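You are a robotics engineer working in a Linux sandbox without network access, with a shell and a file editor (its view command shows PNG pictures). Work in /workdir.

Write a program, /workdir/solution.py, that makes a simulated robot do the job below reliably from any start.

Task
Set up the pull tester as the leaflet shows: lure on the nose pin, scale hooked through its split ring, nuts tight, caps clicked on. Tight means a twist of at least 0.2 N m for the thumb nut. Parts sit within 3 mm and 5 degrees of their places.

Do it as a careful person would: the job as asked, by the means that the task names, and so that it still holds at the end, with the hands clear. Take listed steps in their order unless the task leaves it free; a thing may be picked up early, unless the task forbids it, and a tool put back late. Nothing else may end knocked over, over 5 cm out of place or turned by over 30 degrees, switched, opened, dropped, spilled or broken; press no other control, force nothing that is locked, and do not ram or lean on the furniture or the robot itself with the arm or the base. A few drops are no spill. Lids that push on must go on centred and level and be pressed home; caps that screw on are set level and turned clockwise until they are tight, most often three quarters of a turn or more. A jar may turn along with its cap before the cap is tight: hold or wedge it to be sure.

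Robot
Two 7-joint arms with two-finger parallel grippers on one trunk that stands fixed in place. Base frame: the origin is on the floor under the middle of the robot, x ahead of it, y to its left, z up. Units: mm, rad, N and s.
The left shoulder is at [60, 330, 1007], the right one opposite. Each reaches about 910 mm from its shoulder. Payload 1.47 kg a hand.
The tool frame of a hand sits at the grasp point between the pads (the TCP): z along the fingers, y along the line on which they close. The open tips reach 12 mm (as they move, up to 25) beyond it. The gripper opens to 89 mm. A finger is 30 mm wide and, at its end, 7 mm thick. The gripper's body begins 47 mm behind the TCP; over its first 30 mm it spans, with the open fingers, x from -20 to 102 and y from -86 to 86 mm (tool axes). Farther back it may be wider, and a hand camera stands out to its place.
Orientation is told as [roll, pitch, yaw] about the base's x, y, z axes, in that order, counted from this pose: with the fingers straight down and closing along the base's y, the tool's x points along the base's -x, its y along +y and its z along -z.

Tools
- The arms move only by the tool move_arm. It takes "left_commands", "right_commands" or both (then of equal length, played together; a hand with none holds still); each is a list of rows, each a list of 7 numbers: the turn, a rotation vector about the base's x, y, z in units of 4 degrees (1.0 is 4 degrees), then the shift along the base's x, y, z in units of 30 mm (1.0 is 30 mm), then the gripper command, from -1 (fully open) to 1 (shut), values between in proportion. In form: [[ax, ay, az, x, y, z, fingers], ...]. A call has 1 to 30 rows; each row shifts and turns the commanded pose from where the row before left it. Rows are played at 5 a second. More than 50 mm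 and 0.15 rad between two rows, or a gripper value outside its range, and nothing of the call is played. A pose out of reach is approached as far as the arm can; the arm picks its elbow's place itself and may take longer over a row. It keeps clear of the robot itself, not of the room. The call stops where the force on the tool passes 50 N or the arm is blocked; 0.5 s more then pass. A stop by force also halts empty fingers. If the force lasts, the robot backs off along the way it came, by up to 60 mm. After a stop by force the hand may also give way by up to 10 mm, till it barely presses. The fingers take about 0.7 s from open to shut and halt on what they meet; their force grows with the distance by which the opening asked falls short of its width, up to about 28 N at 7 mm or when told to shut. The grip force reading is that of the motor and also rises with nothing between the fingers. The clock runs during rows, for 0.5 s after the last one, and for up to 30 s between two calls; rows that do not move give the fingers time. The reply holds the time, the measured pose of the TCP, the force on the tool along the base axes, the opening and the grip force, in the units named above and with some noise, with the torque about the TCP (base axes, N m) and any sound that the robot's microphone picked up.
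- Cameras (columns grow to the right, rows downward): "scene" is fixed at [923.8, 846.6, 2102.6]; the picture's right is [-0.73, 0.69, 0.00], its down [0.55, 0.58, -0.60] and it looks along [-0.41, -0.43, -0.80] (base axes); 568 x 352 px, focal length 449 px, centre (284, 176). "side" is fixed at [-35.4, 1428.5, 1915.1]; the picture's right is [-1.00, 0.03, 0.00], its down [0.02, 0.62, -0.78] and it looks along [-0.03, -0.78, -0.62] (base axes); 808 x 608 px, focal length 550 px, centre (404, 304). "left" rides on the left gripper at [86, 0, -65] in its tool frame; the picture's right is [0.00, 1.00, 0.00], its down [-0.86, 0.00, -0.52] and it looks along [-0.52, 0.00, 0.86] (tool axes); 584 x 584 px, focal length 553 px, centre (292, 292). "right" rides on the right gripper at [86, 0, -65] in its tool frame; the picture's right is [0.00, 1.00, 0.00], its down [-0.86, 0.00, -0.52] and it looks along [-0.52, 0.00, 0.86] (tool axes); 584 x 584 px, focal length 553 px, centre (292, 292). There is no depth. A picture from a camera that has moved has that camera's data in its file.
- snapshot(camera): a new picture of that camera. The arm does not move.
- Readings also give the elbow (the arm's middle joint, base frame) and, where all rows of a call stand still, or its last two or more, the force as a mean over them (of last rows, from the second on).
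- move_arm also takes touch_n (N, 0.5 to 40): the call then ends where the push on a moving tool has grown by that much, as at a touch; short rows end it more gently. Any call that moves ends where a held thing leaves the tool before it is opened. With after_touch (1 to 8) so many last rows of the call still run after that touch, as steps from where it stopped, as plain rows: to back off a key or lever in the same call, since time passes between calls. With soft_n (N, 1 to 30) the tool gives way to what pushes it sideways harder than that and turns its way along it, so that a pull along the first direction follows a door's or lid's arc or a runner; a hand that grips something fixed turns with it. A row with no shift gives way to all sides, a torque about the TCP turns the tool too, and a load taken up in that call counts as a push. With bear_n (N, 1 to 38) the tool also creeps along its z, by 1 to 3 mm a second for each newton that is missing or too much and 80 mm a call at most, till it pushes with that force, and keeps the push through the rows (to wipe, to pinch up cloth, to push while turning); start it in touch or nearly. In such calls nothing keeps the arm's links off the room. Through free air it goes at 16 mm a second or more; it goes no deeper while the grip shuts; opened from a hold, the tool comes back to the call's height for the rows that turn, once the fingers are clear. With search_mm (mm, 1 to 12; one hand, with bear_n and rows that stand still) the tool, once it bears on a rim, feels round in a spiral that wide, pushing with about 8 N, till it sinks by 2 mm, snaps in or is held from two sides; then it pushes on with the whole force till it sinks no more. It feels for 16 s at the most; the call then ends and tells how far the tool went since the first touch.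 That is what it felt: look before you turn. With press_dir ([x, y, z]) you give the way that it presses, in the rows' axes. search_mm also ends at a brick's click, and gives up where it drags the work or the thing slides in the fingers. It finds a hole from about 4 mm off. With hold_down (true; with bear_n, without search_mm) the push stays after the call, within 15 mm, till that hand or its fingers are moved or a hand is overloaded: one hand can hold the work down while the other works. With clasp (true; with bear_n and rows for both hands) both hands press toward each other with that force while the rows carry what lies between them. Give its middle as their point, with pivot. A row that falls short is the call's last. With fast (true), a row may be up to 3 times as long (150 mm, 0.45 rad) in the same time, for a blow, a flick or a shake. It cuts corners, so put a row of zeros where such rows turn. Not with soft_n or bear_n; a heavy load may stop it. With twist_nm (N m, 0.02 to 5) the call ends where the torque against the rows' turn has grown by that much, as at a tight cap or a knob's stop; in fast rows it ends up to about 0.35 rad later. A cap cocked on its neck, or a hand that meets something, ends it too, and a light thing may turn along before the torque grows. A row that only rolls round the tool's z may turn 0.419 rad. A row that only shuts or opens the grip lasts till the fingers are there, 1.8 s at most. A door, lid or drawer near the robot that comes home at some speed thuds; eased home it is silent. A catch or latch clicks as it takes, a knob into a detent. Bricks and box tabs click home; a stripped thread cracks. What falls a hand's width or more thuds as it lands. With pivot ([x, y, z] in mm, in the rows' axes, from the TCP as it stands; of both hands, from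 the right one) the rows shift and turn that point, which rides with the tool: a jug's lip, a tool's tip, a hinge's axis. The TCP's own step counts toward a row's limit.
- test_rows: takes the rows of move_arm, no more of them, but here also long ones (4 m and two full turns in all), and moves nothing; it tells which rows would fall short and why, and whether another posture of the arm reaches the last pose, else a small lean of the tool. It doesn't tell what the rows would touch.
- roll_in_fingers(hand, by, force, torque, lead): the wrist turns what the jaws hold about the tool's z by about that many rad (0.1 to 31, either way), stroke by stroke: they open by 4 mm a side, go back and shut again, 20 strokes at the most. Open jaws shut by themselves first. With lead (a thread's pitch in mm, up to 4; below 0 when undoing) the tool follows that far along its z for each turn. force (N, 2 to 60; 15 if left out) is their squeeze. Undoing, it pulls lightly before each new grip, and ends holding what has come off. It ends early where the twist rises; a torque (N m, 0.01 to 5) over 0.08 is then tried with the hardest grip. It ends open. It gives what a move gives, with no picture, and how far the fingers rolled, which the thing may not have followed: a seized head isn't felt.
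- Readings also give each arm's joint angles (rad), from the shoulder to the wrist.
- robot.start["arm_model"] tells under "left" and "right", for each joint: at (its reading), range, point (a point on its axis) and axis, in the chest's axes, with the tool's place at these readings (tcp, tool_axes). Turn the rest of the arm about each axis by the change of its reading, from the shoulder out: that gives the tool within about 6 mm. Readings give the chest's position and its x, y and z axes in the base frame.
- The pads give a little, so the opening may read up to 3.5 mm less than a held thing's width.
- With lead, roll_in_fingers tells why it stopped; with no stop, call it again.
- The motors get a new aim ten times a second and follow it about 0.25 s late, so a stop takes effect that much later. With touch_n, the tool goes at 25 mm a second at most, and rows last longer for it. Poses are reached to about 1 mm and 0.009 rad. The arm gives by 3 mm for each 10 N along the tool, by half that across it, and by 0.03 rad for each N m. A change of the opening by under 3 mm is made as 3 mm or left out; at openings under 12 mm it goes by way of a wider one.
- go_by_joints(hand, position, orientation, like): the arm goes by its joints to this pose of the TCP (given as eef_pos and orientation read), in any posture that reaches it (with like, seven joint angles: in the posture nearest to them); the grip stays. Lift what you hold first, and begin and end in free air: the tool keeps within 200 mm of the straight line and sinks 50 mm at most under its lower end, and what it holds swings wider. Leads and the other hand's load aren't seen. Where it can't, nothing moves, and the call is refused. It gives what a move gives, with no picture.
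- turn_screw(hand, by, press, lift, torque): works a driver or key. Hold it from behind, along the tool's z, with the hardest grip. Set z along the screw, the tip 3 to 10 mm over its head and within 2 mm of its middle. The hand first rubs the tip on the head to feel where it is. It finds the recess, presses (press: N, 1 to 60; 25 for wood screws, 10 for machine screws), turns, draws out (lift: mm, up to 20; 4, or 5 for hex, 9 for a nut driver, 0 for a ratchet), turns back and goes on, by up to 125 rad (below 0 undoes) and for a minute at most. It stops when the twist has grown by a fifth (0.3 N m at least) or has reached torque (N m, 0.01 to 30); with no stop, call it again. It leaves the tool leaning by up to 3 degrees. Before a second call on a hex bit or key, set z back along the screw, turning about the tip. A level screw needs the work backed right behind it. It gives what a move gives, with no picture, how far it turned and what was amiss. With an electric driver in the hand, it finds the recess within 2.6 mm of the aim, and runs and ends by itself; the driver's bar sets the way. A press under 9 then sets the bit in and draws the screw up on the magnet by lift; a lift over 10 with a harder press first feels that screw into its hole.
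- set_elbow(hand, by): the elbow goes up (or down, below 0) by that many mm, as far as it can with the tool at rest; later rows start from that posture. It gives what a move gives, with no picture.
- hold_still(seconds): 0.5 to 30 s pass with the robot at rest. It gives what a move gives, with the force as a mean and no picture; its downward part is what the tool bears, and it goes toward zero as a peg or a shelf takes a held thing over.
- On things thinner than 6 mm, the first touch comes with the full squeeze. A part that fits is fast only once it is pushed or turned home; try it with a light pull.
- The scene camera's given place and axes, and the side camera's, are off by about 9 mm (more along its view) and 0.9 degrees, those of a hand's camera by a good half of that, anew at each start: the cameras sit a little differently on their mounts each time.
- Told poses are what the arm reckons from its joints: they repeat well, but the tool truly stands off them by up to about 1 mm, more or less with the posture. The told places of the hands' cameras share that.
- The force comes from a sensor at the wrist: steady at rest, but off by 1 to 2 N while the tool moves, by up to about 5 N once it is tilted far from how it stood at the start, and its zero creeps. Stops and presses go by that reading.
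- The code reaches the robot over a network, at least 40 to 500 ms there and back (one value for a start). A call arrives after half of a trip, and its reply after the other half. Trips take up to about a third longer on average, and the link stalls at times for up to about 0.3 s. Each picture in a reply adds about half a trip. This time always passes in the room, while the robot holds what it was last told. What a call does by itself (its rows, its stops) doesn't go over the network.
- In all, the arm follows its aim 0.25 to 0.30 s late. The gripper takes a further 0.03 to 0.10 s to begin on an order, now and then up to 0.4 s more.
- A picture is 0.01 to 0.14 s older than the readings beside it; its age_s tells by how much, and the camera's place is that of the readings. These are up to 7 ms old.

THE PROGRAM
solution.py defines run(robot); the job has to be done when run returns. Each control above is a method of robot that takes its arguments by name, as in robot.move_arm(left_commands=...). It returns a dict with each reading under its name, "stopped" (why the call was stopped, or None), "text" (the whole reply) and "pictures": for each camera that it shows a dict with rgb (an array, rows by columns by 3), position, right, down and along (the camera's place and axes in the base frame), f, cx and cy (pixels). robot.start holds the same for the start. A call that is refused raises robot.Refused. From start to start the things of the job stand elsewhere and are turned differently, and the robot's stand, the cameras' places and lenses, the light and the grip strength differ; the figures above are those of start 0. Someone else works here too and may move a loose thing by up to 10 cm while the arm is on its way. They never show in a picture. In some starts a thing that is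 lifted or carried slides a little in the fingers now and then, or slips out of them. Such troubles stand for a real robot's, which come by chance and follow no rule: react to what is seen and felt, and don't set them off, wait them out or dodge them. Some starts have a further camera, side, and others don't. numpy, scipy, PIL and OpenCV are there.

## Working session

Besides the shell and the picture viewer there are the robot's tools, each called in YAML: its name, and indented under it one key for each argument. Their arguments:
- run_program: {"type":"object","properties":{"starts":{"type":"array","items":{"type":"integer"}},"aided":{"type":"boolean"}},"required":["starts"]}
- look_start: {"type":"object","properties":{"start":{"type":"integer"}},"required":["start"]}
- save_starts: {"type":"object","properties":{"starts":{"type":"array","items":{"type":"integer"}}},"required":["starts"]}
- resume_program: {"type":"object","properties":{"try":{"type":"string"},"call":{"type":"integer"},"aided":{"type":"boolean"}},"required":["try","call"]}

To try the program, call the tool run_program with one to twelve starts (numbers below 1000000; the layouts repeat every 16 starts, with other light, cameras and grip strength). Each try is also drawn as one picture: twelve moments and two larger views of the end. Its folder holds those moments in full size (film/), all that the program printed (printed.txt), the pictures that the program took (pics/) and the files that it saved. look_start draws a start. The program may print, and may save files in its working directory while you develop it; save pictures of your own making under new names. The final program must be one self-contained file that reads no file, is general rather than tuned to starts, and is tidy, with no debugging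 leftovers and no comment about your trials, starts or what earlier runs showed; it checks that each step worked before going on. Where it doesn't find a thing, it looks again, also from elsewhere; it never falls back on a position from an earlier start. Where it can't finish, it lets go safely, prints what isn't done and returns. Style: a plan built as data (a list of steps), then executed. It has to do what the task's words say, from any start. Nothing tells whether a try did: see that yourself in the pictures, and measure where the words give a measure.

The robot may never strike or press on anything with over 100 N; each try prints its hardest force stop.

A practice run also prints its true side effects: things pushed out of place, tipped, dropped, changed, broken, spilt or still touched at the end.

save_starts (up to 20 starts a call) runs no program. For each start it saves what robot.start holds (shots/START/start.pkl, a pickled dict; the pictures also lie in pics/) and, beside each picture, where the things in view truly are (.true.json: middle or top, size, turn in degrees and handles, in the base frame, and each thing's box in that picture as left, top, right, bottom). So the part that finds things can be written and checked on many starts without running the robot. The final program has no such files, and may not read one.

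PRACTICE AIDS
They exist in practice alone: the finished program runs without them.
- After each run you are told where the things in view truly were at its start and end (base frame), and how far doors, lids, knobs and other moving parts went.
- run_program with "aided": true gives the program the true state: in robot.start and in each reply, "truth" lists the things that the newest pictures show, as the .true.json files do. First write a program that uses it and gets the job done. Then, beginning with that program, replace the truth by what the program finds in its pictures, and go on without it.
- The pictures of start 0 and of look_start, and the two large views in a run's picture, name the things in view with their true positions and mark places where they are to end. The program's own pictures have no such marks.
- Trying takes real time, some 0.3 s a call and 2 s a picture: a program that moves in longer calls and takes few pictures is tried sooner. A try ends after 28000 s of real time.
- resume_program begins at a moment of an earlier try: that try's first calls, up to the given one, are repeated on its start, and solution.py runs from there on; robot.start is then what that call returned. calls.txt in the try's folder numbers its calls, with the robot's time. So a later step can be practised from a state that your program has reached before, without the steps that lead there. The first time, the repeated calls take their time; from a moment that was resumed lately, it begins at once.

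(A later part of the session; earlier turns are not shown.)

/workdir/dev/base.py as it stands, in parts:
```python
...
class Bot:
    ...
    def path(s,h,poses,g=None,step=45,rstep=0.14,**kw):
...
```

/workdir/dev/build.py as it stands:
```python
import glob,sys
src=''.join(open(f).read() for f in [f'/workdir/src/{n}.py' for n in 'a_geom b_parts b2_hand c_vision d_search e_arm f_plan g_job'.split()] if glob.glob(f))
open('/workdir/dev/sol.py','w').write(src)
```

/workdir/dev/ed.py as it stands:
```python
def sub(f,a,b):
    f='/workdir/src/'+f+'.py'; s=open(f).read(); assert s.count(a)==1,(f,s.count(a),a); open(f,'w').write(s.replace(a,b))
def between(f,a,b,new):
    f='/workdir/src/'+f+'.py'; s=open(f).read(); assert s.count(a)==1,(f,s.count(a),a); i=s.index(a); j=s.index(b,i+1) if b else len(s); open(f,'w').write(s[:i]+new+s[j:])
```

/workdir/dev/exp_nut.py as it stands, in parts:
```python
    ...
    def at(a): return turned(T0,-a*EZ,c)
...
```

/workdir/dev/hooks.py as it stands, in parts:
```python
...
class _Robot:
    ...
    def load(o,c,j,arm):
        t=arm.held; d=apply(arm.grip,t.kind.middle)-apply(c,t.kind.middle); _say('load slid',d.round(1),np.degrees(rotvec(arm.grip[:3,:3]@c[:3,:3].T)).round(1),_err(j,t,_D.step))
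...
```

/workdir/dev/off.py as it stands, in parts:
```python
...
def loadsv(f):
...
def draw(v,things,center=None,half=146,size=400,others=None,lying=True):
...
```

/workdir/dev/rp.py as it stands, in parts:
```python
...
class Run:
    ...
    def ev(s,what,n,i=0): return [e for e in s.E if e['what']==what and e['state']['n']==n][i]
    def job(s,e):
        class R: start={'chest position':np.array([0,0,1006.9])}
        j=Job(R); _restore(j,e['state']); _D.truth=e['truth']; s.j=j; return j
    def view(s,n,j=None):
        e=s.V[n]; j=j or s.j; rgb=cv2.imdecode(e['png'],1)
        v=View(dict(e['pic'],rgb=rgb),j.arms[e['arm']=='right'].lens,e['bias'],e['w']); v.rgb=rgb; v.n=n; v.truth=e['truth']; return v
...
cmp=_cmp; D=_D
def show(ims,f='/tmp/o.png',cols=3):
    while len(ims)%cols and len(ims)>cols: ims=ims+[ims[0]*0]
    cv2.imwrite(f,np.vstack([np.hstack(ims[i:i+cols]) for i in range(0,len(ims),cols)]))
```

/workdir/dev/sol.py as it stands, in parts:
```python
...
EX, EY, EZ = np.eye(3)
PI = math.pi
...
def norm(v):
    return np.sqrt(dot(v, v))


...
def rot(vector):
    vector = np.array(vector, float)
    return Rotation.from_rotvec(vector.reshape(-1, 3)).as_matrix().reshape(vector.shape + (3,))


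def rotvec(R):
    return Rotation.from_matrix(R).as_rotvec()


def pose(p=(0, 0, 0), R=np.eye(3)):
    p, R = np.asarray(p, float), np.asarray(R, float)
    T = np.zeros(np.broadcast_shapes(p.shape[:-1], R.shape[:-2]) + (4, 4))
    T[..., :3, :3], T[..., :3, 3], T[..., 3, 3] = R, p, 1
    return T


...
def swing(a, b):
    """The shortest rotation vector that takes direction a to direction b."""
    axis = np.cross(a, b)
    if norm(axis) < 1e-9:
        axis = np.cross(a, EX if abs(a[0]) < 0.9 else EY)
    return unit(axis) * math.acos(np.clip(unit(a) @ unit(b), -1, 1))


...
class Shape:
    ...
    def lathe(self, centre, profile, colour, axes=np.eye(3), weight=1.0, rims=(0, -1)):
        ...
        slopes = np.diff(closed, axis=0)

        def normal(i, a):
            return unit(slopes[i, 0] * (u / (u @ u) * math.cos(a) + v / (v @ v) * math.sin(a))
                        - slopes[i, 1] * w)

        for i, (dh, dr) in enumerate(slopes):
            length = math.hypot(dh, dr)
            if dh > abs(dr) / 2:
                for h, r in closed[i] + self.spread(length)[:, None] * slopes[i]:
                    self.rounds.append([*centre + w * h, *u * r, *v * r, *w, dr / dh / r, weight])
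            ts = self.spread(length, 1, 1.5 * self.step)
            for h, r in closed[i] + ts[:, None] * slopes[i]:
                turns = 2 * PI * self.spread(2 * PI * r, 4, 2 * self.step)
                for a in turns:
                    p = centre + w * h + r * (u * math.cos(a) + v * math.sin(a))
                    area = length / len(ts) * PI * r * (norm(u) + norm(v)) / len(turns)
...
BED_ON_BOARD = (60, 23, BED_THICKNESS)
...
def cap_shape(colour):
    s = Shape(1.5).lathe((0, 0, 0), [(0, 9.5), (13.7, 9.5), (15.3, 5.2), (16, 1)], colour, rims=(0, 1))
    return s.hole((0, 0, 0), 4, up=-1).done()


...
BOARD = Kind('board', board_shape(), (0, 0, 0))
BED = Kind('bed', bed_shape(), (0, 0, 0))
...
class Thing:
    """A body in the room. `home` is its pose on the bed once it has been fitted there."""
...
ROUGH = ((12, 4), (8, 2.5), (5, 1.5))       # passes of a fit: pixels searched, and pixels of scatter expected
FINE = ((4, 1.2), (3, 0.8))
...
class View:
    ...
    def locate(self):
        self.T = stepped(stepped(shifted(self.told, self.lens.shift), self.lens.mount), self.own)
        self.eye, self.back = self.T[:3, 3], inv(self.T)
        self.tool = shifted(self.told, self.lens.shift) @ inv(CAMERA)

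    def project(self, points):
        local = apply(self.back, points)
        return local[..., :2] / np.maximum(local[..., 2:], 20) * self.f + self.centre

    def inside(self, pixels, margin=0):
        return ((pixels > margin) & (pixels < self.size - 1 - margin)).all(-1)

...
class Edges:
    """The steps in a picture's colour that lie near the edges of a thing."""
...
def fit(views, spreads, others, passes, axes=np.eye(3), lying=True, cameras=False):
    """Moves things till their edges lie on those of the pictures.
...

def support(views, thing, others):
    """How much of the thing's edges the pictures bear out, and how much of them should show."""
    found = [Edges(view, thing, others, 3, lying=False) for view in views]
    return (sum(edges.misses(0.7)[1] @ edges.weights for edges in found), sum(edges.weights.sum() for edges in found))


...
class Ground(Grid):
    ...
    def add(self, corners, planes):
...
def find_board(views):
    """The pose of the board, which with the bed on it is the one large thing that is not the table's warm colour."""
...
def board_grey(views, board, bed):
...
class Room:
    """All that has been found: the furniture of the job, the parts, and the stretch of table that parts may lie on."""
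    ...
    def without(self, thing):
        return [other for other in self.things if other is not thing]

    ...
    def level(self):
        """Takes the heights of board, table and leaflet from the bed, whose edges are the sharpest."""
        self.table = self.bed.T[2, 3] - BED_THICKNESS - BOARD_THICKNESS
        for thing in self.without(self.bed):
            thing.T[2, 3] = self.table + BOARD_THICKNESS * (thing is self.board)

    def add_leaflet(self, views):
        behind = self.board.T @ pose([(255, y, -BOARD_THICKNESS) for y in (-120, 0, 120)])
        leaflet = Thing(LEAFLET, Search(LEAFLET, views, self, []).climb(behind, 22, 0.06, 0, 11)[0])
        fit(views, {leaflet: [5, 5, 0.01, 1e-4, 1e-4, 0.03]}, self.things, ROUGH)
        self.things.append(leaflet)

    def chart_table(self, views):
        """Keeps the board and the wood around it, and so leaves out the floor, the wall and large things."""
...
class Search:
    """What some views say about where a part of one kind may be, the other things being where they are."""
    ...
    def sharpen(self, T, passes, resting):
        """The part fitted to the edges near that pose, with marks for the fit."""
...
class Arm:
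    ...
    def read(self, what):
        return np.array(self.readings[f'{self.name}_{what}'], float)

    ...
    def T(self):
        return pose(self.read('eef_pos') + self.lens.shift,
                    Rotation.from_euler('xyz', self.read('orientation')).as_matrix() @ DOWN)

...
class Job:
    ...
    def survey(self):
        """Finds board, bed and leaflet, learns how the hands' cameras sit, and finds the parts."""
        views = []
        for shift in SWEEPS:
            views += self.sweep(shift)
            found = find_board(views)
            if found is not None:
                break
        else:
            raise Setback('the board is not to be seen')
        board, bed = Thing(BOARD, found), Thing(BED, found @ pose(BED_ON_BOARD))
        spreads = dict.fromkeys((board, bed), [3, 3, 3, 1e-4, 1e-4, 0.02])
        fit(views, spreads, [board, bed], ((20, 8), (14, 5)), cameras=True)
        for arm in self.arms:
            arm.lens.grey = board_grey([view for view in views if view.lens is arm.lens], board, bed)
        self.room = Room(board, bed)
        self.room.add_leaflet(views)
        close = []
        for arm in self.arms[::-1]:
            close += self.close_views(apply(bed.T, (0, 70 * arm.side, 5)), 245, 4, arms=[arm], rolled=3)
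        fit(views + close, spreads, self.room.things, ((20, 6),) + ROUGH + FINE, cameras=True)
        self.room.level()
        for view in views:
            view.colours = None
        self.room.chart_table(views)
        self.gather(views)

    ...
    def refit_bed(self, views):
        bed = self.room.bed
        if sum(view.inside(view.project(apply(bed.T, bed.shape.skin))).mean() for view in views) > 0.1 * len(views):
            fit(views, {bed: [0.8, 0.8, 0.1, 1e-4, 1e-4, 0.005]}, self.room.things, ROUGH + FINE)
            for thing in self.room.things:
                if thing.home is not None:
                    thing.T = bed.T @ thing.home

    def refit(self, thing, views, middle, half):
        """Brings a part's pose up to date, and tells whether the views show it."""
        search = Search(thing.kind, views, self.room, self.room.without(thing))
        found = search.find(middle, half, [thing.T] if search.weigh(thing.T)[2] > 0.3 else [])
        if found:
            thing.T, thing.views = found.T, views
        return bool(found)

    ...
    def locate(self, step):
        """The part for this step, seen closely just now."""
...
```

```bash
cd /workdir; for r in runs/011_*; do grep -o 'w[0-9.]* 2[0-9]\.[0-9]\|w[0-9.]* 3[0-9]\.[0-9]' $r/mycalls.txt | awk '{print $2}' | sort -n | awk '{a[NR]=$1} END{print a[int(NR*.5)], a[int(NR*.9)]}'; done; grep -h -o 'w [0-9.]* [23][0-9]\.[0-9]' runs/00*/printed.txt | awk '{print int($3)}' | sort -n | uniq -c | tr '\n' ' '
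./dev/x <<'EOF'
r=Run('011_start8',60); e,j,V,t=r.load('gather',54)
C=[r.view(n) for n in sorted(r.V) if n<=54][8:]
print(len(V),len(C),[v.f for v in C])
for v in C:
    b,d=support([v],j.room.bed,j.room.things); print(v.n,v.eye.round(),'%.2f'%(b/d))
show([draw(v,[j.room.bed,j.room.board],None,292,480) for v in (C[0],C[2],C[3],C[4],C[6],C[7])])
EOF
```

```text
27.9 28.3
27.9 28.3
27.9 28.3
27.7 28.2
     20 27       9 28 8 8 [553.2, 553.2, 553.2, 553.2, 553.2, 553.2, 553.2, 553.2]
31 [713.  72. 994.] 0.22
34 [ 652. -132.  991.] 0.17
37 [569.  50. 957.] 0.09
40 [806. -88. 991.] 0.23
45 [763. 199. 996.] 0.44
48 [653.  11. 995.] 0.17
51 [545. 106. 960.] 0.07
54 [708. 268. 961.] 0.16
```

View /tmp/o.png

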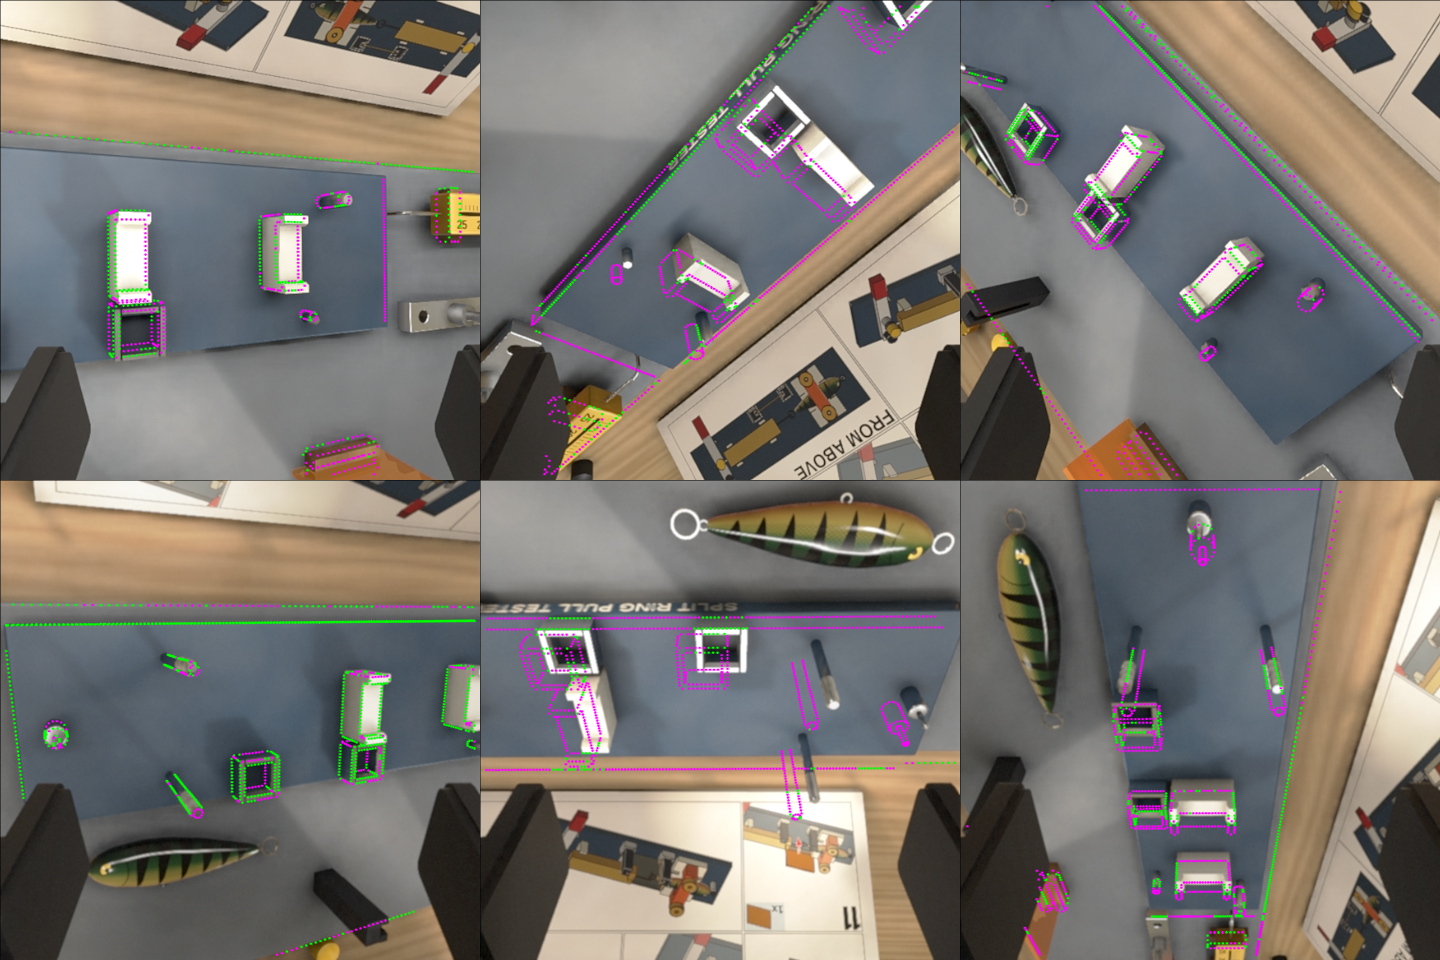

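```bash
cd /workdir/dev && python3 - <<'EOF'
from ed import *
sub('c_vision','''def support(views, thing, others):''','''def register(view, things, reach=24):
    """Turns a view till the edges of these things lie on those of its picture, however far off they were."""
    found = [Edges(view, thing, things, 3) for thing in things]
    pixels, normals, weights = (np.concatenate([getattr(edges, name) for edges in found])
                                for name in ('pixels', 'normals', 'weights'))
    if (weights > 0.5).sum() < 100:
        return
    down, right = np.gradient(np.float32(cv2.resize(view.tones, view.small.shape[1::-1])), axis=(0, 1))
    ways, (u, v) = np.rint(np.arctan2(normals[:, 1], normals[:, 0]) * 8 / PI) % 8, (pixels / 2).astype(int).T
    score = 0
    for way in range(8):
        slope = norm(right * math.cos(way * PI / 8) + down * math.sin(way * PI / 8))
        strength, marks = slope / (slope + 8), np.zeros(slope.shape, np.float32)
        np.add.at(marks, (v, u), weights * (ways == way))
        strength = cv2.GaussianBlur(strength, (0, 0), 1.2) - cv2.GaussianBlur(strength, (0, 0), 5)
        score += cv2.matchTemplate(np.pad(strength, reach), marks, cv2.TM_CCORR)
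    v, u = 2 * (np.array(np.unravel_index(score.argmax(), score.shape)) - reach) / view.f
    view.own[3:5] += (v, -u)
    view.locate()


def support(views, thing, others):''')
sub('g_job','''        spreads = dict.fromkeys((board, bed), [3, 3, 3, 1e-4, 1e-4, 0.02])
        fit(views, spreads, [board, bed], ((20, 8), (14, 5)), cameras=True)
''','''        calibrate(views, [board, bed], ROUGH[:2])
''')
sub('g_job','''        fit(views + close, spreads, self.room.things, ((20, 6),) + ROUGH + FINE, cameras=True)
''','''        for _ in range(2):
            calibrate(views + close, [board, bed], ROUGH + FINE)
''')
sub('c_vision','''def support(views, thing, others):''','''def calibrate(views, things, passes):
    """Fits these level things and the cameras to each other."""
    for view in views:
        register(view, things)
    fit(views, dict.fromkeys(things, [6, 6, 3, 1e-4, 1e-4, 0.03]), things, passes, cameras=True)


def support(views, thing, others):''')
EOF
cat > t9.py <<'EOF'
from rp import *
def survey(r,verbose=True):
    class R: start={'chest position':np.array([0,0,1006.9])}
    j=r.j=Job(R); n0=[e for e in r.E if e['what']=='gather'][0]['state']['n']
    A=[r.view(n) for n in sorted(r.V) if n<=n0]; views,close=A[:-8],A[-8:]
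    found=find_board(views); board,bed=Thing(BOARD,found),Thing(BED,found@pose(BED_ON_BOARD))
    calibrate(views,[board,bed],ROUGH[:2])
    for arm in j.arms: arm.lens.grey=board_grey([v for v in views if v.lens is arm.lens],board,bed)
    j.room=Room(board,bed); j.room.add_leaflet(views)
    for k in range(2):
        t=time.time(); calibrate(A,[board,bed],ROUGH+FINE)
        if verbose: print('  bed',bed.T[:3,3],np.degrees(rotvec(bed.T[:3,:3])[2]).round(2),np.array([np.divide(*support([v],bed,[bed])) for v in close]),[np.r_[a.lens.mount[:3],a.lens.mount[3:]*1e3,a.lens.shift].round(1) for a in j.arms],'%.1fs'%(time.time()-t))
    j.room.level()
    for v in views: v.colours=None
    j.room.chart_table(views); D.truth=list({(t['name'],tuple(t['centre'])):t for v in A for t in v.truth}.values())
    return j,views,close
if __name__=='__main__':
  for run in sys.argv[1:]:
    print(run); survey(Run(run,62))
EOF
timeout 500 python3 t9.py 011_start0 011_start8 011_start11 011_start13 010_start0
```

```text
011_start0
  bed [754.95  -6.53 764.89] -0.07 [0.67 0.69 0.65 0.66 0.62 0.45 0.35 0.58] [array([-0.5, -3. , -6.1, -4.1, -3. , 10.1, -0.1,  0. ,  0.5]), array([-1.7,  4.7,  2.6, -7. , -7.1, -3.1,  0.3, -0.2, -0.6])] 5.9s
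  bed [754.42  -6.69 764.61] -0.05 [0.67 0.69 0.65 0.66 0.62 0.69 0.67 0.67] [array([-1.2, -1.2, -5.1, -2.2, -0.3, 11.4,  0.2,  0.3,  0.9]), array([-1.8,  4.7,  2.6, -6.9, -7. , -3.3, -0.2, -0.3, -0.8])] 4.2s
011_start8
  bed [704.98  43.62 764.45] 0.18 [0.33 0.2  0.18 0.27 0.56 0.65 0.66 0.61] [array([-2.6,  7.3, -6.2, -8.3, -8.3,  1.6,  1.1,  0.6,  0.1]), array([ -5.6, -14.3,  -0.5, -12.2,  -7.9, -10.1,  -0.9,  -0.9,   0.1])] 4.4s
  bed [703.89  43.27 764.49] -0.02 [0.69 0.72 0.69 0.7  0.56 0.65 0.66 0.6 ] [array([ -2.1,   7.3,  -6.5,  -8.3, -10.3,   4.2,   0.4,   0.3,   0.1]), array([-4.9, -0.8, -3. , 10.3, -5. ,  4.9, -0.4, -0.3, -0.2])] 4.4s
011_start11
  bed [704.81  42.94 764.32] 0.0 [0.73 0.72 0.7  0.69 0.66 0.74 0.71 0.67] [array([ 0.4, -4.2,  3.4,  1.8, -0.2,  4.2,  0. , -0.2,  0.4]), array([ 0.8,  0.9, -8. , -2.4, -3.9,  4.3, -0.1,  0.2, -0.3])] 4.5s
  bed [704.83  42.95 764.31] 0.0 [0.73 0.72 0.7  0.69 0.66 0.74 0.71 0.67] [array([ 0.4, -4.2,  3.3,  1.9, -0.2,  4.2,  0. , -0.2,  0.3]), array([ 0.8,  0.9, -8. , -2.4, -3.9,  4.3, -0. ,  0.2, -0.3])] 4.3s
011_start13
  bed [705.57 -57.51 763.57] -0.0 [0.64 0.68 0.66 0.64 0.61 0.38 0.45 0.62] [array([  4.2,   2.8,  -0.4,  -6.8, -11.8,   2.3,  -0.1,  -0.4,   0.3]), array([ -2.4,   3.2,   2.4,   9. , -10.6,   1.5,   0.2,   0.3,  -0.1])] 4.7s
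  bed [705.15 -57.39 763.37] -0.01 [0.64 0.68 0.66 0.64 0.61 0.68 0.66 0.62] [array([ 2.8,  2.5,  0.4, -8.2, -8.8,  3.1,  0.3, -0.4,  0.3]), array([ -2.4,   3.1,   2.4,   8.5, -10.6,   1.7,  -0.3,   0.4,  -0.2])] 5.6s
010_start0
  bed [754.79  -6.45 764.8 ] -0.08 [0.67 0.69 0.66 0.66 0.62 0.45 0.46 0.64] [array([-0.7, -2.5, -5.9, -3.8, -2.4, 10.4,  0.1, -0. ,  0.5]), array([-1.6,  4.7,  2.6, -7.2, -7.1, -3. ,  0. , -0.1, -0.5])] 4.1s
  bed [754.49  -6.67 764.45] -0.05 [0.68 0.69 0.66 0.65 0.62 0.68 0.67 0.67] [array([-1.3, -1.3, -5. , -2.3,  0.1, 11.4,  0.3,  0.3,  0.8]), array([-1.6,  4.7,  2.7, -7.1, -7.2, -3.3, -0.2, -0.3, -0.7])] 4.0s
```

```bash
cd /workdir/dev && python3 - <<'EOF'
from ed import *
sub('g_job','''        for _ in range(2):
            calibrate(views + close, [board, bed], ROUGH + FINE)
''','''        calibrate(views + close, [board, bed], ROUGH + FINE, 6)
''')
sub('g_job','ROUGH[:2])','ROUGH[:2], 1)')
between('c_vision','def calibrate(','def support(','''def calibrate(views, things, passes, rounds):
    """Fits these level things and the cameras to each other, till the cameras stay as they are."""
    for _ in range(rounds):
        before = np.array([view.lens.mount for view in views])
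        for view in views:
            register(view, things)
        fit(views, dict.fromkeys(things, [6, 6, 3, 1e-4, 1e-4, 0.03]), things, passes, cameras=True)
        if np.abs(before - [view.lens.mount for view in views]).max() < 0.3:
            break


''')
s=open('t9.py').read().replace('ROUGH[:2])','ROUGH[:2],1)').replace('range(2)','range(1)').replace('ROUGH+FINE)','ROUGH+FINE,6)'); open('t9.py','w').write(s)
EOF
cat > /tmp/a.py <<'EOF'
from t9 import *
for s in sys.argv[1:] or (0,1,2,3,4,6,7,9,10):
    V,lens,tr=loadsv(f'/workdir/data/sv/{s}.pkl'); print(s,len(V),[v.tag for v in V][:3],sorted(set(str(v.tag)[:2] for v in V)))
    break
r=Run('011_start13',700); j,views,close=survey(r)
lens=[a.lens for a in j.arms]
def redo(what,n,i=0):
    e=r.ev(what,n,i); j=r.job(e)
    for a,l in zip(j.arms,lens): a.lens=l
    V=[r.view(k) for k in e['views']]; j.refit_bed(V); return e,j,V,j.room.things[e['thing']]
ims=[]
for n,i in ((94,1),(157,0),(157,2),(595,0)):
    e,j,V,t=redo('refit',n,i); print(cmp(t)); print('  ',j.refit(t,V,*e['args']),cmp(t))
    ims+=[draw(v,[t],t.middle,55,330,j.room.without(t)) for v in V]
show(ims,cols=4)
EOF
./x < /tmp/a.py
```

```text
0 23 ['survey', 'survey', 'survey'] ['am', 'be', 'br', 'cl', 'gr', 'lu', 'pu', 'st', 'su', 'th']
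  bed [705.14 -57.39 763.36] -0.01 [0.64 0.68 0.66 0.64 0.61 0.68 0.66 0.62] [array([ 2.8,  2.5,  0.4, -8.2, -8.8,  3.1,  0.3, -0.4,  0.2]), array([ -2.4,   3.1,   2.4,   8.5, -10.6,   1.7,  -0.3,   0.4,  -0.2])] 12.0s
thumb nut at [517.2 -52.  751.4] tilt 119.2 /47 err [ 0.2 -1.   0.4] dyaw 0 BAD
   True thumb nut at [514.1 -51.6 753.3] tilt 91.0 /47 err [-2.9 -0.6  2.3] dyaw 0 BAD
thumb nut at [514.7 -53.3 750.3] tilt 30.4 /47 err [-2.3 -2.3 -0.7] dyaw 0 BAD
   True thumb nut at [517.8 -50.6 751.6] tilt 87.5 /47 err [0.8 0.4 0.6] dyaw 0 BAD
pivot cap at [ 513.9 -173.   748. ] tilt 21.2 /90 err [ 2.9 -1.  -1. ] dyaw 0 BAD
   True pivot cap at [ 512.6 -170.8  747.1] tilt 0.0 /90 err [ 1.6  1.2 -1.9] dyaw 0 BAD
thumb nut at [737.2  48.1 815.6] tilt 0.9 /0 err [-1.8 -0.9  6.6] dyaw 0 BAD
   True thumb nut at [739.4  49.  809.2] tilt 1.4 /0 err [ 0.4 -0.   0.2] dyaw 0
```

View /tmp/o.png

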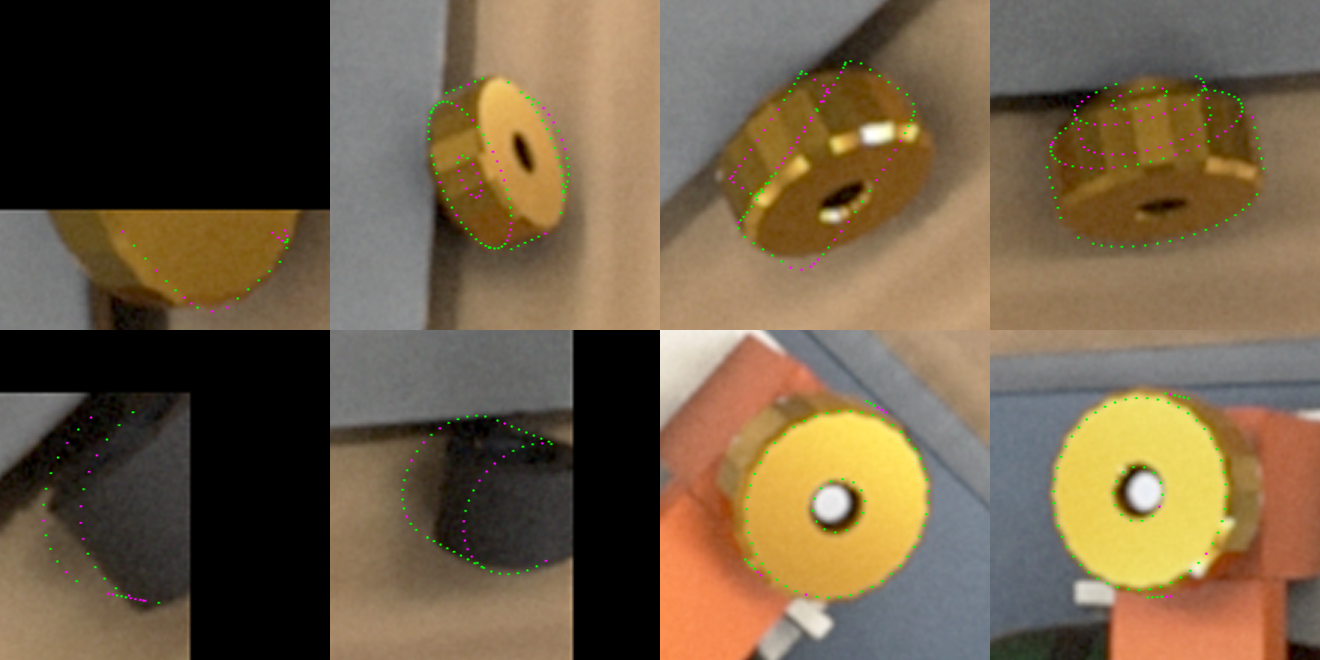

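```bash
cd /workdir/dev && cat >> rp.py <<'EOF'
def recal(run,upto=10**9):
    """run with the current calibration; returns r, redo"""
    import t9
    r=Run(run,upto); f='/tmp/cal_%s.pkl'%run
    if not os.path.exists(f):
        j,_,_=t9.survey(r,False); pickle.dump(([a.lens for a in j.arms],j.room.table),open(f,'wb'))
    lens,table=pickle.load(open(f,'rb'))
    def redo(what,n,i=0):
        e=r.ev(what,n,i); j=r.job(e)
        for a,l in zip(j.arms,lens): a.lens=l
        j.room.bed.T[2,3]=table+24; j.room.level()
        V=[r.view(k) for k in e['views']]; j.refit_bed(V); D.truth=list({(t['name'],tuple(t['centre'])):t for v in V for t in v.truth}.values())
        return e,j,V,j.room.things[e['thing']]
    return r,redo
EOF
cat > /tmp/a.py <<'EOF'
r,redo=recal('011_start13',760)
ims=[]
for n,i in ((157,0),(742,0)):
    e,j,V,t=redo('refit',n,i); print(cmp(t)); print('  ',j.refit(t,V,*e['args']),cmp(t))
    s=Search(t.kind,V,j.room,j.room.without(t)); t0=time.time()
    k=np.arange(60)+.5; z=1-2*k/60; ax=np.column_stack([np.sqrt(1-z*z)*np.cos(2.4*k),np.sqrt(1-z*z)*np.sin(2.4*k),z])
    C=[]
    for a in ax:
        R=rot(swing(EZ,a)); T=pose(t.middle-R@t.kind.middle,R); C.append(s.sharpen(T,ROUGH[1:]+FINE,False))
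    print(time.time()-t0)
    C.sort(key=lambda c:-c.merit)
    for c in C[:7]+[s.sharpen(t.T,FINE,True)]: print('    ',cmp(c),'%.1f odds %.2f borne %.2f'%(c.merit,c.odds,c.borne))
    ims+=[draw(v,[x],t.middle,55,330,j.room.without(t)) for x in (t,C[0]) for v in V]
show(ims,cols=4)
EOF
./x < /tmp/a.py
```

```text
thumb nut at [514.7 -53.3 745.4] tilt 30.4 /47 err [-2.3 -2.3 -5.6] dyaw 0 BAD
   True thumb nut at [516.7 -50.3 751. ] tilt 89.2 /47 err [-0.3  0.7 -0. ] dyaw 0 BAD
2.281200408935547
     thumb nut at [516.9 -50.8 750.3] tilt 47.6 /47 err [-0.1  0.2 -0.7] dyaw 0 36.7 odds 1.62 borne 0.56
     thumb nut at [514.4 -51.1 752.4] tilt 134.3 /47 err [-2.6 -0.1  1.4] dyaw 0 BAD 17.7 odds 1.42 borne 0.41
     thumb nut at [517.7 -50.3 750.5] tilt 58.9 /47 err [ 0.7  0.7 -0.5] dyaw 0 BAD 14.1 odds 1.59 borne 0.36
     thumb nut at [517.9 -50.7 751.7] tilt 88.0 /47 err [0.9 0.3 0.7] dyaw 0 BAD 9.5 odds 1.57 borne 0.33
     thumb nut at [514.8 -50.4 748.8] tilt 15.0 /47 err [-2.2  0.6 -2.2] dyaw 0 BAD 8.9 odds 0.95 borne 0.32
     thumb nut at [513.9 -50.1 751.2] tilt 59.1 /47 err [-3.1  0.9  0.2] dyaw 0 BAD 8.4 odds 0.86 borne 0.34
     thumb nut at [514.8 -51.  749.7] tilt 9.2 /47 err [-2.2 -0.  -1.3] dyaw 0 BAD 8.0 odds 0.90 borne 0.31
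     thumb nut at [516.7 -50.3 751.2] tilt 89.9 /47 err [-0.3  0.7  0.2] dyaw 0 BAD 11.8 odds 1.45 borne 0.35
pivot cap at [ 513.1 -171.7  747.4] tilt 0.0 /90 err [ 2.1  0.3 -1.6] dyaw 0 BAD
   True pivot cap at [ 512.1 -171.6  747.4] tilt 0.0 /90 err [ 1.1  0.4 -1.6] dyaw 0 BAD
1.5429096221923828
     pivot cap at [ 511.4 -171.3  749.2] tilt 91.3 /90 err [0.4 0.7 0.2] dyaw 0 18.0 odds 1.82 borne 0.46
     pivot cap at [ 511.3 -171.2  749.2] tilt 90.8 /90 err [0.3 0.8 0.2] dyaw 0 17.3 odds 1.84 borne 0.45
     pivot cap at [ 511.4 -171.2  749.2] tilt 92.4 /90 err [0.4 0.8 0.2] dyaw 0 17.0 odds 1.82 borne 0.45
     pivot cap at [ 513.7 -171.1  749.2] tilt 88.1 /90 err [2.7 0.9 0.2] dyaw 0 BAD 16.5 odds 1.82 borne 0.48
     pivot cap at [ 513.6 -171.1  749.2] tilt 89.7 /90 err [2.6 0.9 0.2] dyaw 0 BAD 16.4 odds 1.82 borne 0.48
     pivot cap at [ 513.1 -172.   747.6] tilt 33.0 /90 err [ 2.1  0.  -1.4] dyaw 0 BAD 10.6 odds 1.81 borne 0.39
     pivot cap at [ 512.8 -170.8  748.3] tilt 25.8 /90 err [ 1.8  1.2 -0.7] dyaw 0 BAD 9.8 odds 1.68 borne 0.36
     pivot cap at [ 512.1 -171.7  747.3] tilt 0.0 /90 err [ 1.1  0.3 -1.7] dyaw 0 BAD 11.4 odds 1.67 borne 0.32
```

View /tmp/o.png

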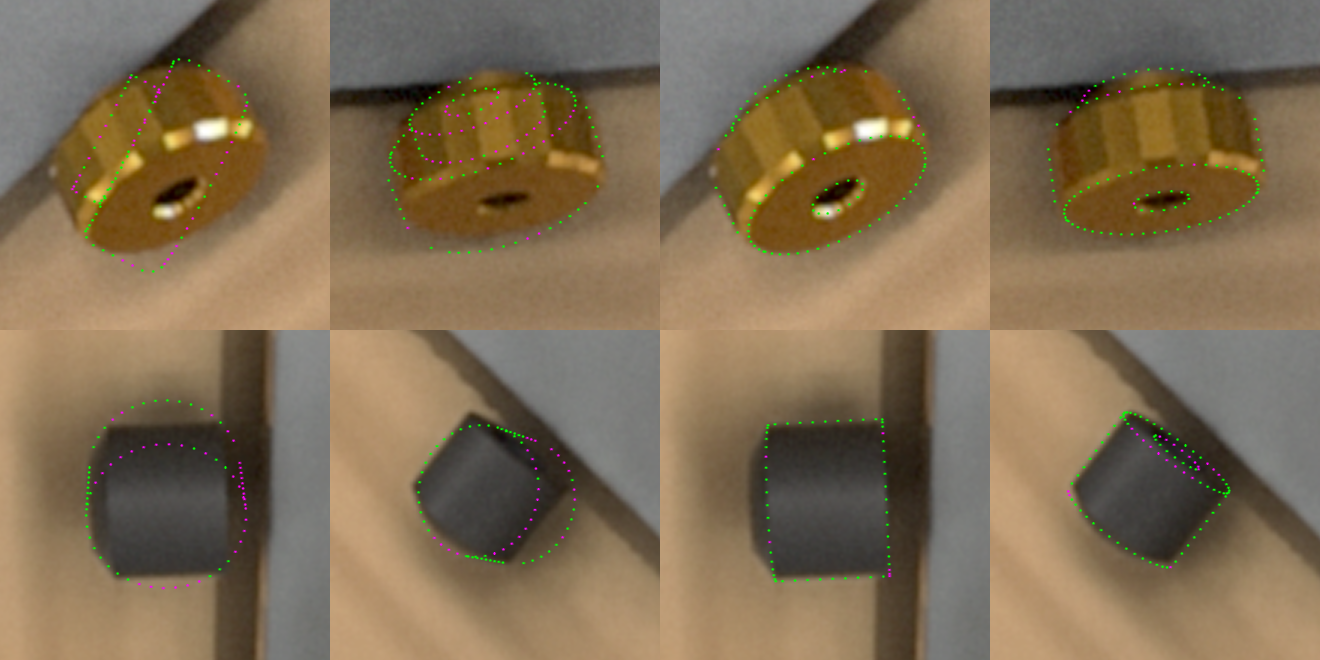

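```bash
cd /workdir; grep -h -i "thud\|click\|sound\|heard" runs/*/printed.txt runs/*/mylog.txt runs/*/mycalls.txt | cut -c1-260 | head -8; ls shots | tr '\n' ' '; python3 - <<'EOF'
import pickle
for s in range(16):
    try: d=pickle.load(open(f'/workdir/shots/{s}/start.pkl','rb')); print(s,d['left_eef_pos'],end='; ')
    except Exception as e: print(s,'-')
print(list(d.keys()))
EOF
tail -32 runs/011_start13/mylog.txt | cut -c1-210
```

```text
0 1 10 11 12 13 14 15 2 3 4 5 6 7 8 9 0 [411.4, 210.8, 1023.4]; 1 [440.2, 141.2, 993.7]; 2 [350.8, 175.2, 1100.5]; 3 [377.3, 104.5, 1097.6]; 4 [441.1, 441.7, 1071.1]; 5 [363.8, 285.9, 1092.6]; 6 [481.0, 130.0, 1033.4]; 7 [415.9, 203.6, 1026.1]; 8 [431.6, 167.5, 1012.0]; 9 [404.5, 225.7, 1097.4]; 10 [370.6, 126.3, 1076.0]; 11 [426.0, 180.1, 1031.1]; 12 [440.3, 263.2, 1027.9]; 13 [413.6, 207.6, 1030.4]; 14 [429.6, 173.1, 1042.6]; 15 [393.1, 244.5, 1057.3]; ['stopped', 'text', 'time', 'left_eef_pos', 'left_orientation', 'left_contact_force', 'left_ft_torque', 'left_gripper_width', 'left_finger_force', 'left_joint angles', 'left_elbow', 'right_eef_pos', 'right_orientation', 'right_contact_force', 'right_ft_torque', 'right_gripper_width', 'right_finger_force', 'right_joint angles', 'right_elbow', 'chest position', 'chest axes', 'pictures', 'arm_model']
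771 1508s 190c bed moved [-0.56 -0.27 -0.02  0.26] now [691.   -56.65 763.39]
771 1508s 190c load slid [-3.6 -0.1  4.8] [-0.1  0.8  0. ] off [-1.7 -5.9 14.1] [-0.   4.9  0. ]
772 1510s 190c SETBACK the pivot cap does not go into its place
777 1522s 191c load slid [ 3.4 -0.2 -2. ] [-0.2 -7.1  0. ] off [-214.    11.3  -15.7] [ 0.3 -7.1 -0. ]
787 1540s 194c refit pivot cap at [ 514.  -170.2  746.5] tilt 179.9 /180 err [ 1.  -1.2 -1.5] dyaw 0 moved 2.7
787 1540s 199c carry left w 19 lean -0>nan tip [10.   0.  11.5] via [580.   0. 765.] tilt 180
793 1560s 200c confirm True [-1.  -0.2  0.1]
801 1578s 201c load slid [-1.1  1.2 -0.7] [ 0.  -4.9  0. ] off [-150.1  183.1   -5.4] [   1.1 -175.1    0. ]
811 1595s 203c bed moved [ 1.26  1.64 -0.67 -0.14] now [692.13 -54.92 762.72]
811 1595s 204c refit pivot cap at [580.5  -0.7 757.5] tilt 0.0 /180 err [ 1.5  0.3 -0.5] dyaw 0 BAD moved 1.1
811 1595s 205c carry right w 19 lean -0>-0 tip [0.  0.  2.5] last
817 1610s 206c confirm True [ 0.1 -1.2  1.3]
825 1627s 208c bed moved [-1.3  -1.08  0.05 -0.04] now [690.91 -56.08 762.77]
825 1627s 208c load slid [-0.5 -0.   0.5] [-0.1 -1.  -0. ] off [ 1.1  0.4 17.1] [-0.  -0.9  0. ]
828 1649s 208c   > the right tool went since the first touch: [-0.7, -0.2, -0.1]
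830 1650s 208c load slid [ 0. -0. -0.] [-0.  -0.1 -0. ] off [ 1.2 -0.5 10.9] [0.4 0.3 0. ]
832 1652s 208c load slid [ 0.1  0.  -0.1] [-0.  0. -0.] off [-0.7 -1.5 11.5] [-0.1 -0.5  0. ]
835 1673s 208c   > the right tool went since the first touch: [-0.3, -0.2, -0.1]
837 1674s 209c load slid [0. 0. 0.] [ 0. -0.  0.] off [ 0.4 -0.2 11.2] [-0.   0.6  0. ]
839 1677s 209c load slid [-0.1 -0.   0.1] [0.1 0.  0. ] off [-2.  -1.2 11.2] [-0.1  0.2 -0. ]
842 1698s 209c   > the right tool went since the first touch: [-0.2, -0.4, -0.1]
844 1699s 210c load slid [ 0.  0. -0.] [ 0.  -0.1  0. ] off [ 1.4 -0.2 10.9] [ 0. -0.  0.]
846 1701s 210c load slid [-0.1  0.   0.1] [ 0. -0.  0.] off [-0.4 -0.9 11.3] [ 0.1 -0.6 -0. ]
849 1722s 210c   > the right tool went since the first touch: [-0.1, -0.3, -0.1]
851 1724s 210c load slid [ 0.1 -0.  -0.1] [ 0.  0. -0.] off [ 1.2  0.1 11.1] [-0.1  0.4 -0. ]
852 1726s 210c SETBACK the pivot cap does not go into its place
857 1736s 212c load slid [-0.1 -0.   0.1] [-0.1  0.1 -0. ] off [-150.3  182.5   -5.9] [-0.2  0.2 -0. ]
867 1753s 214c bed moved [ 1.04 -0.01  0.53  0.14] now [692.14 -55.82 763.32]
867 1753s 214c refit pivot cap at [579.2   3.5 756.9] tilt 180.0 /180 err [ 1.2 -0.5 -1.1] dyaw 0 moved 4.5
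867 1753s 219c SETBACK no grasp takes the pivot cap to its place
867 1753s 219c FAILED pivot cap dev: too many setbacks
869 1764s 220c END
```

```bash
cd /workdir/dev && python3 - <<'EOF'
from ed import *
sub('a_geom','if dh > abs(dr) / 2:','if dh > 0:')
sub('b_parts','(15.3, 5.2), (16, 1)]','(15.3, 6), (16, 1)]')
EOF
./x <<'EOF'
r,redo=recal('011_start13')
ims=[]
for n in (787,811,867):
    e,j,V,t=redo('refit',n,0); ims+=[draw(v,[],t.middle,45,300) for v in V]
for s in (0,3):
    V,lens,tr=loadsv(f'/workdir/data/sv/{s}.pkl'); t=[t for t in tr if t['name']=='pivot cap'][0]
    W=sorted([v for v in V if v.inside(v.project(np.array(t['centre'],float)),30)],key=lambda v:norm(v.eye-t['centre']))[:1]
    ims+=[draw(v,[],t['centre'],45,300) for v in W]
show([np.uint8(np.clip(i*1.5,0,255)) for i in ims],cols=4)
EOF
```

```text
(no output)
```

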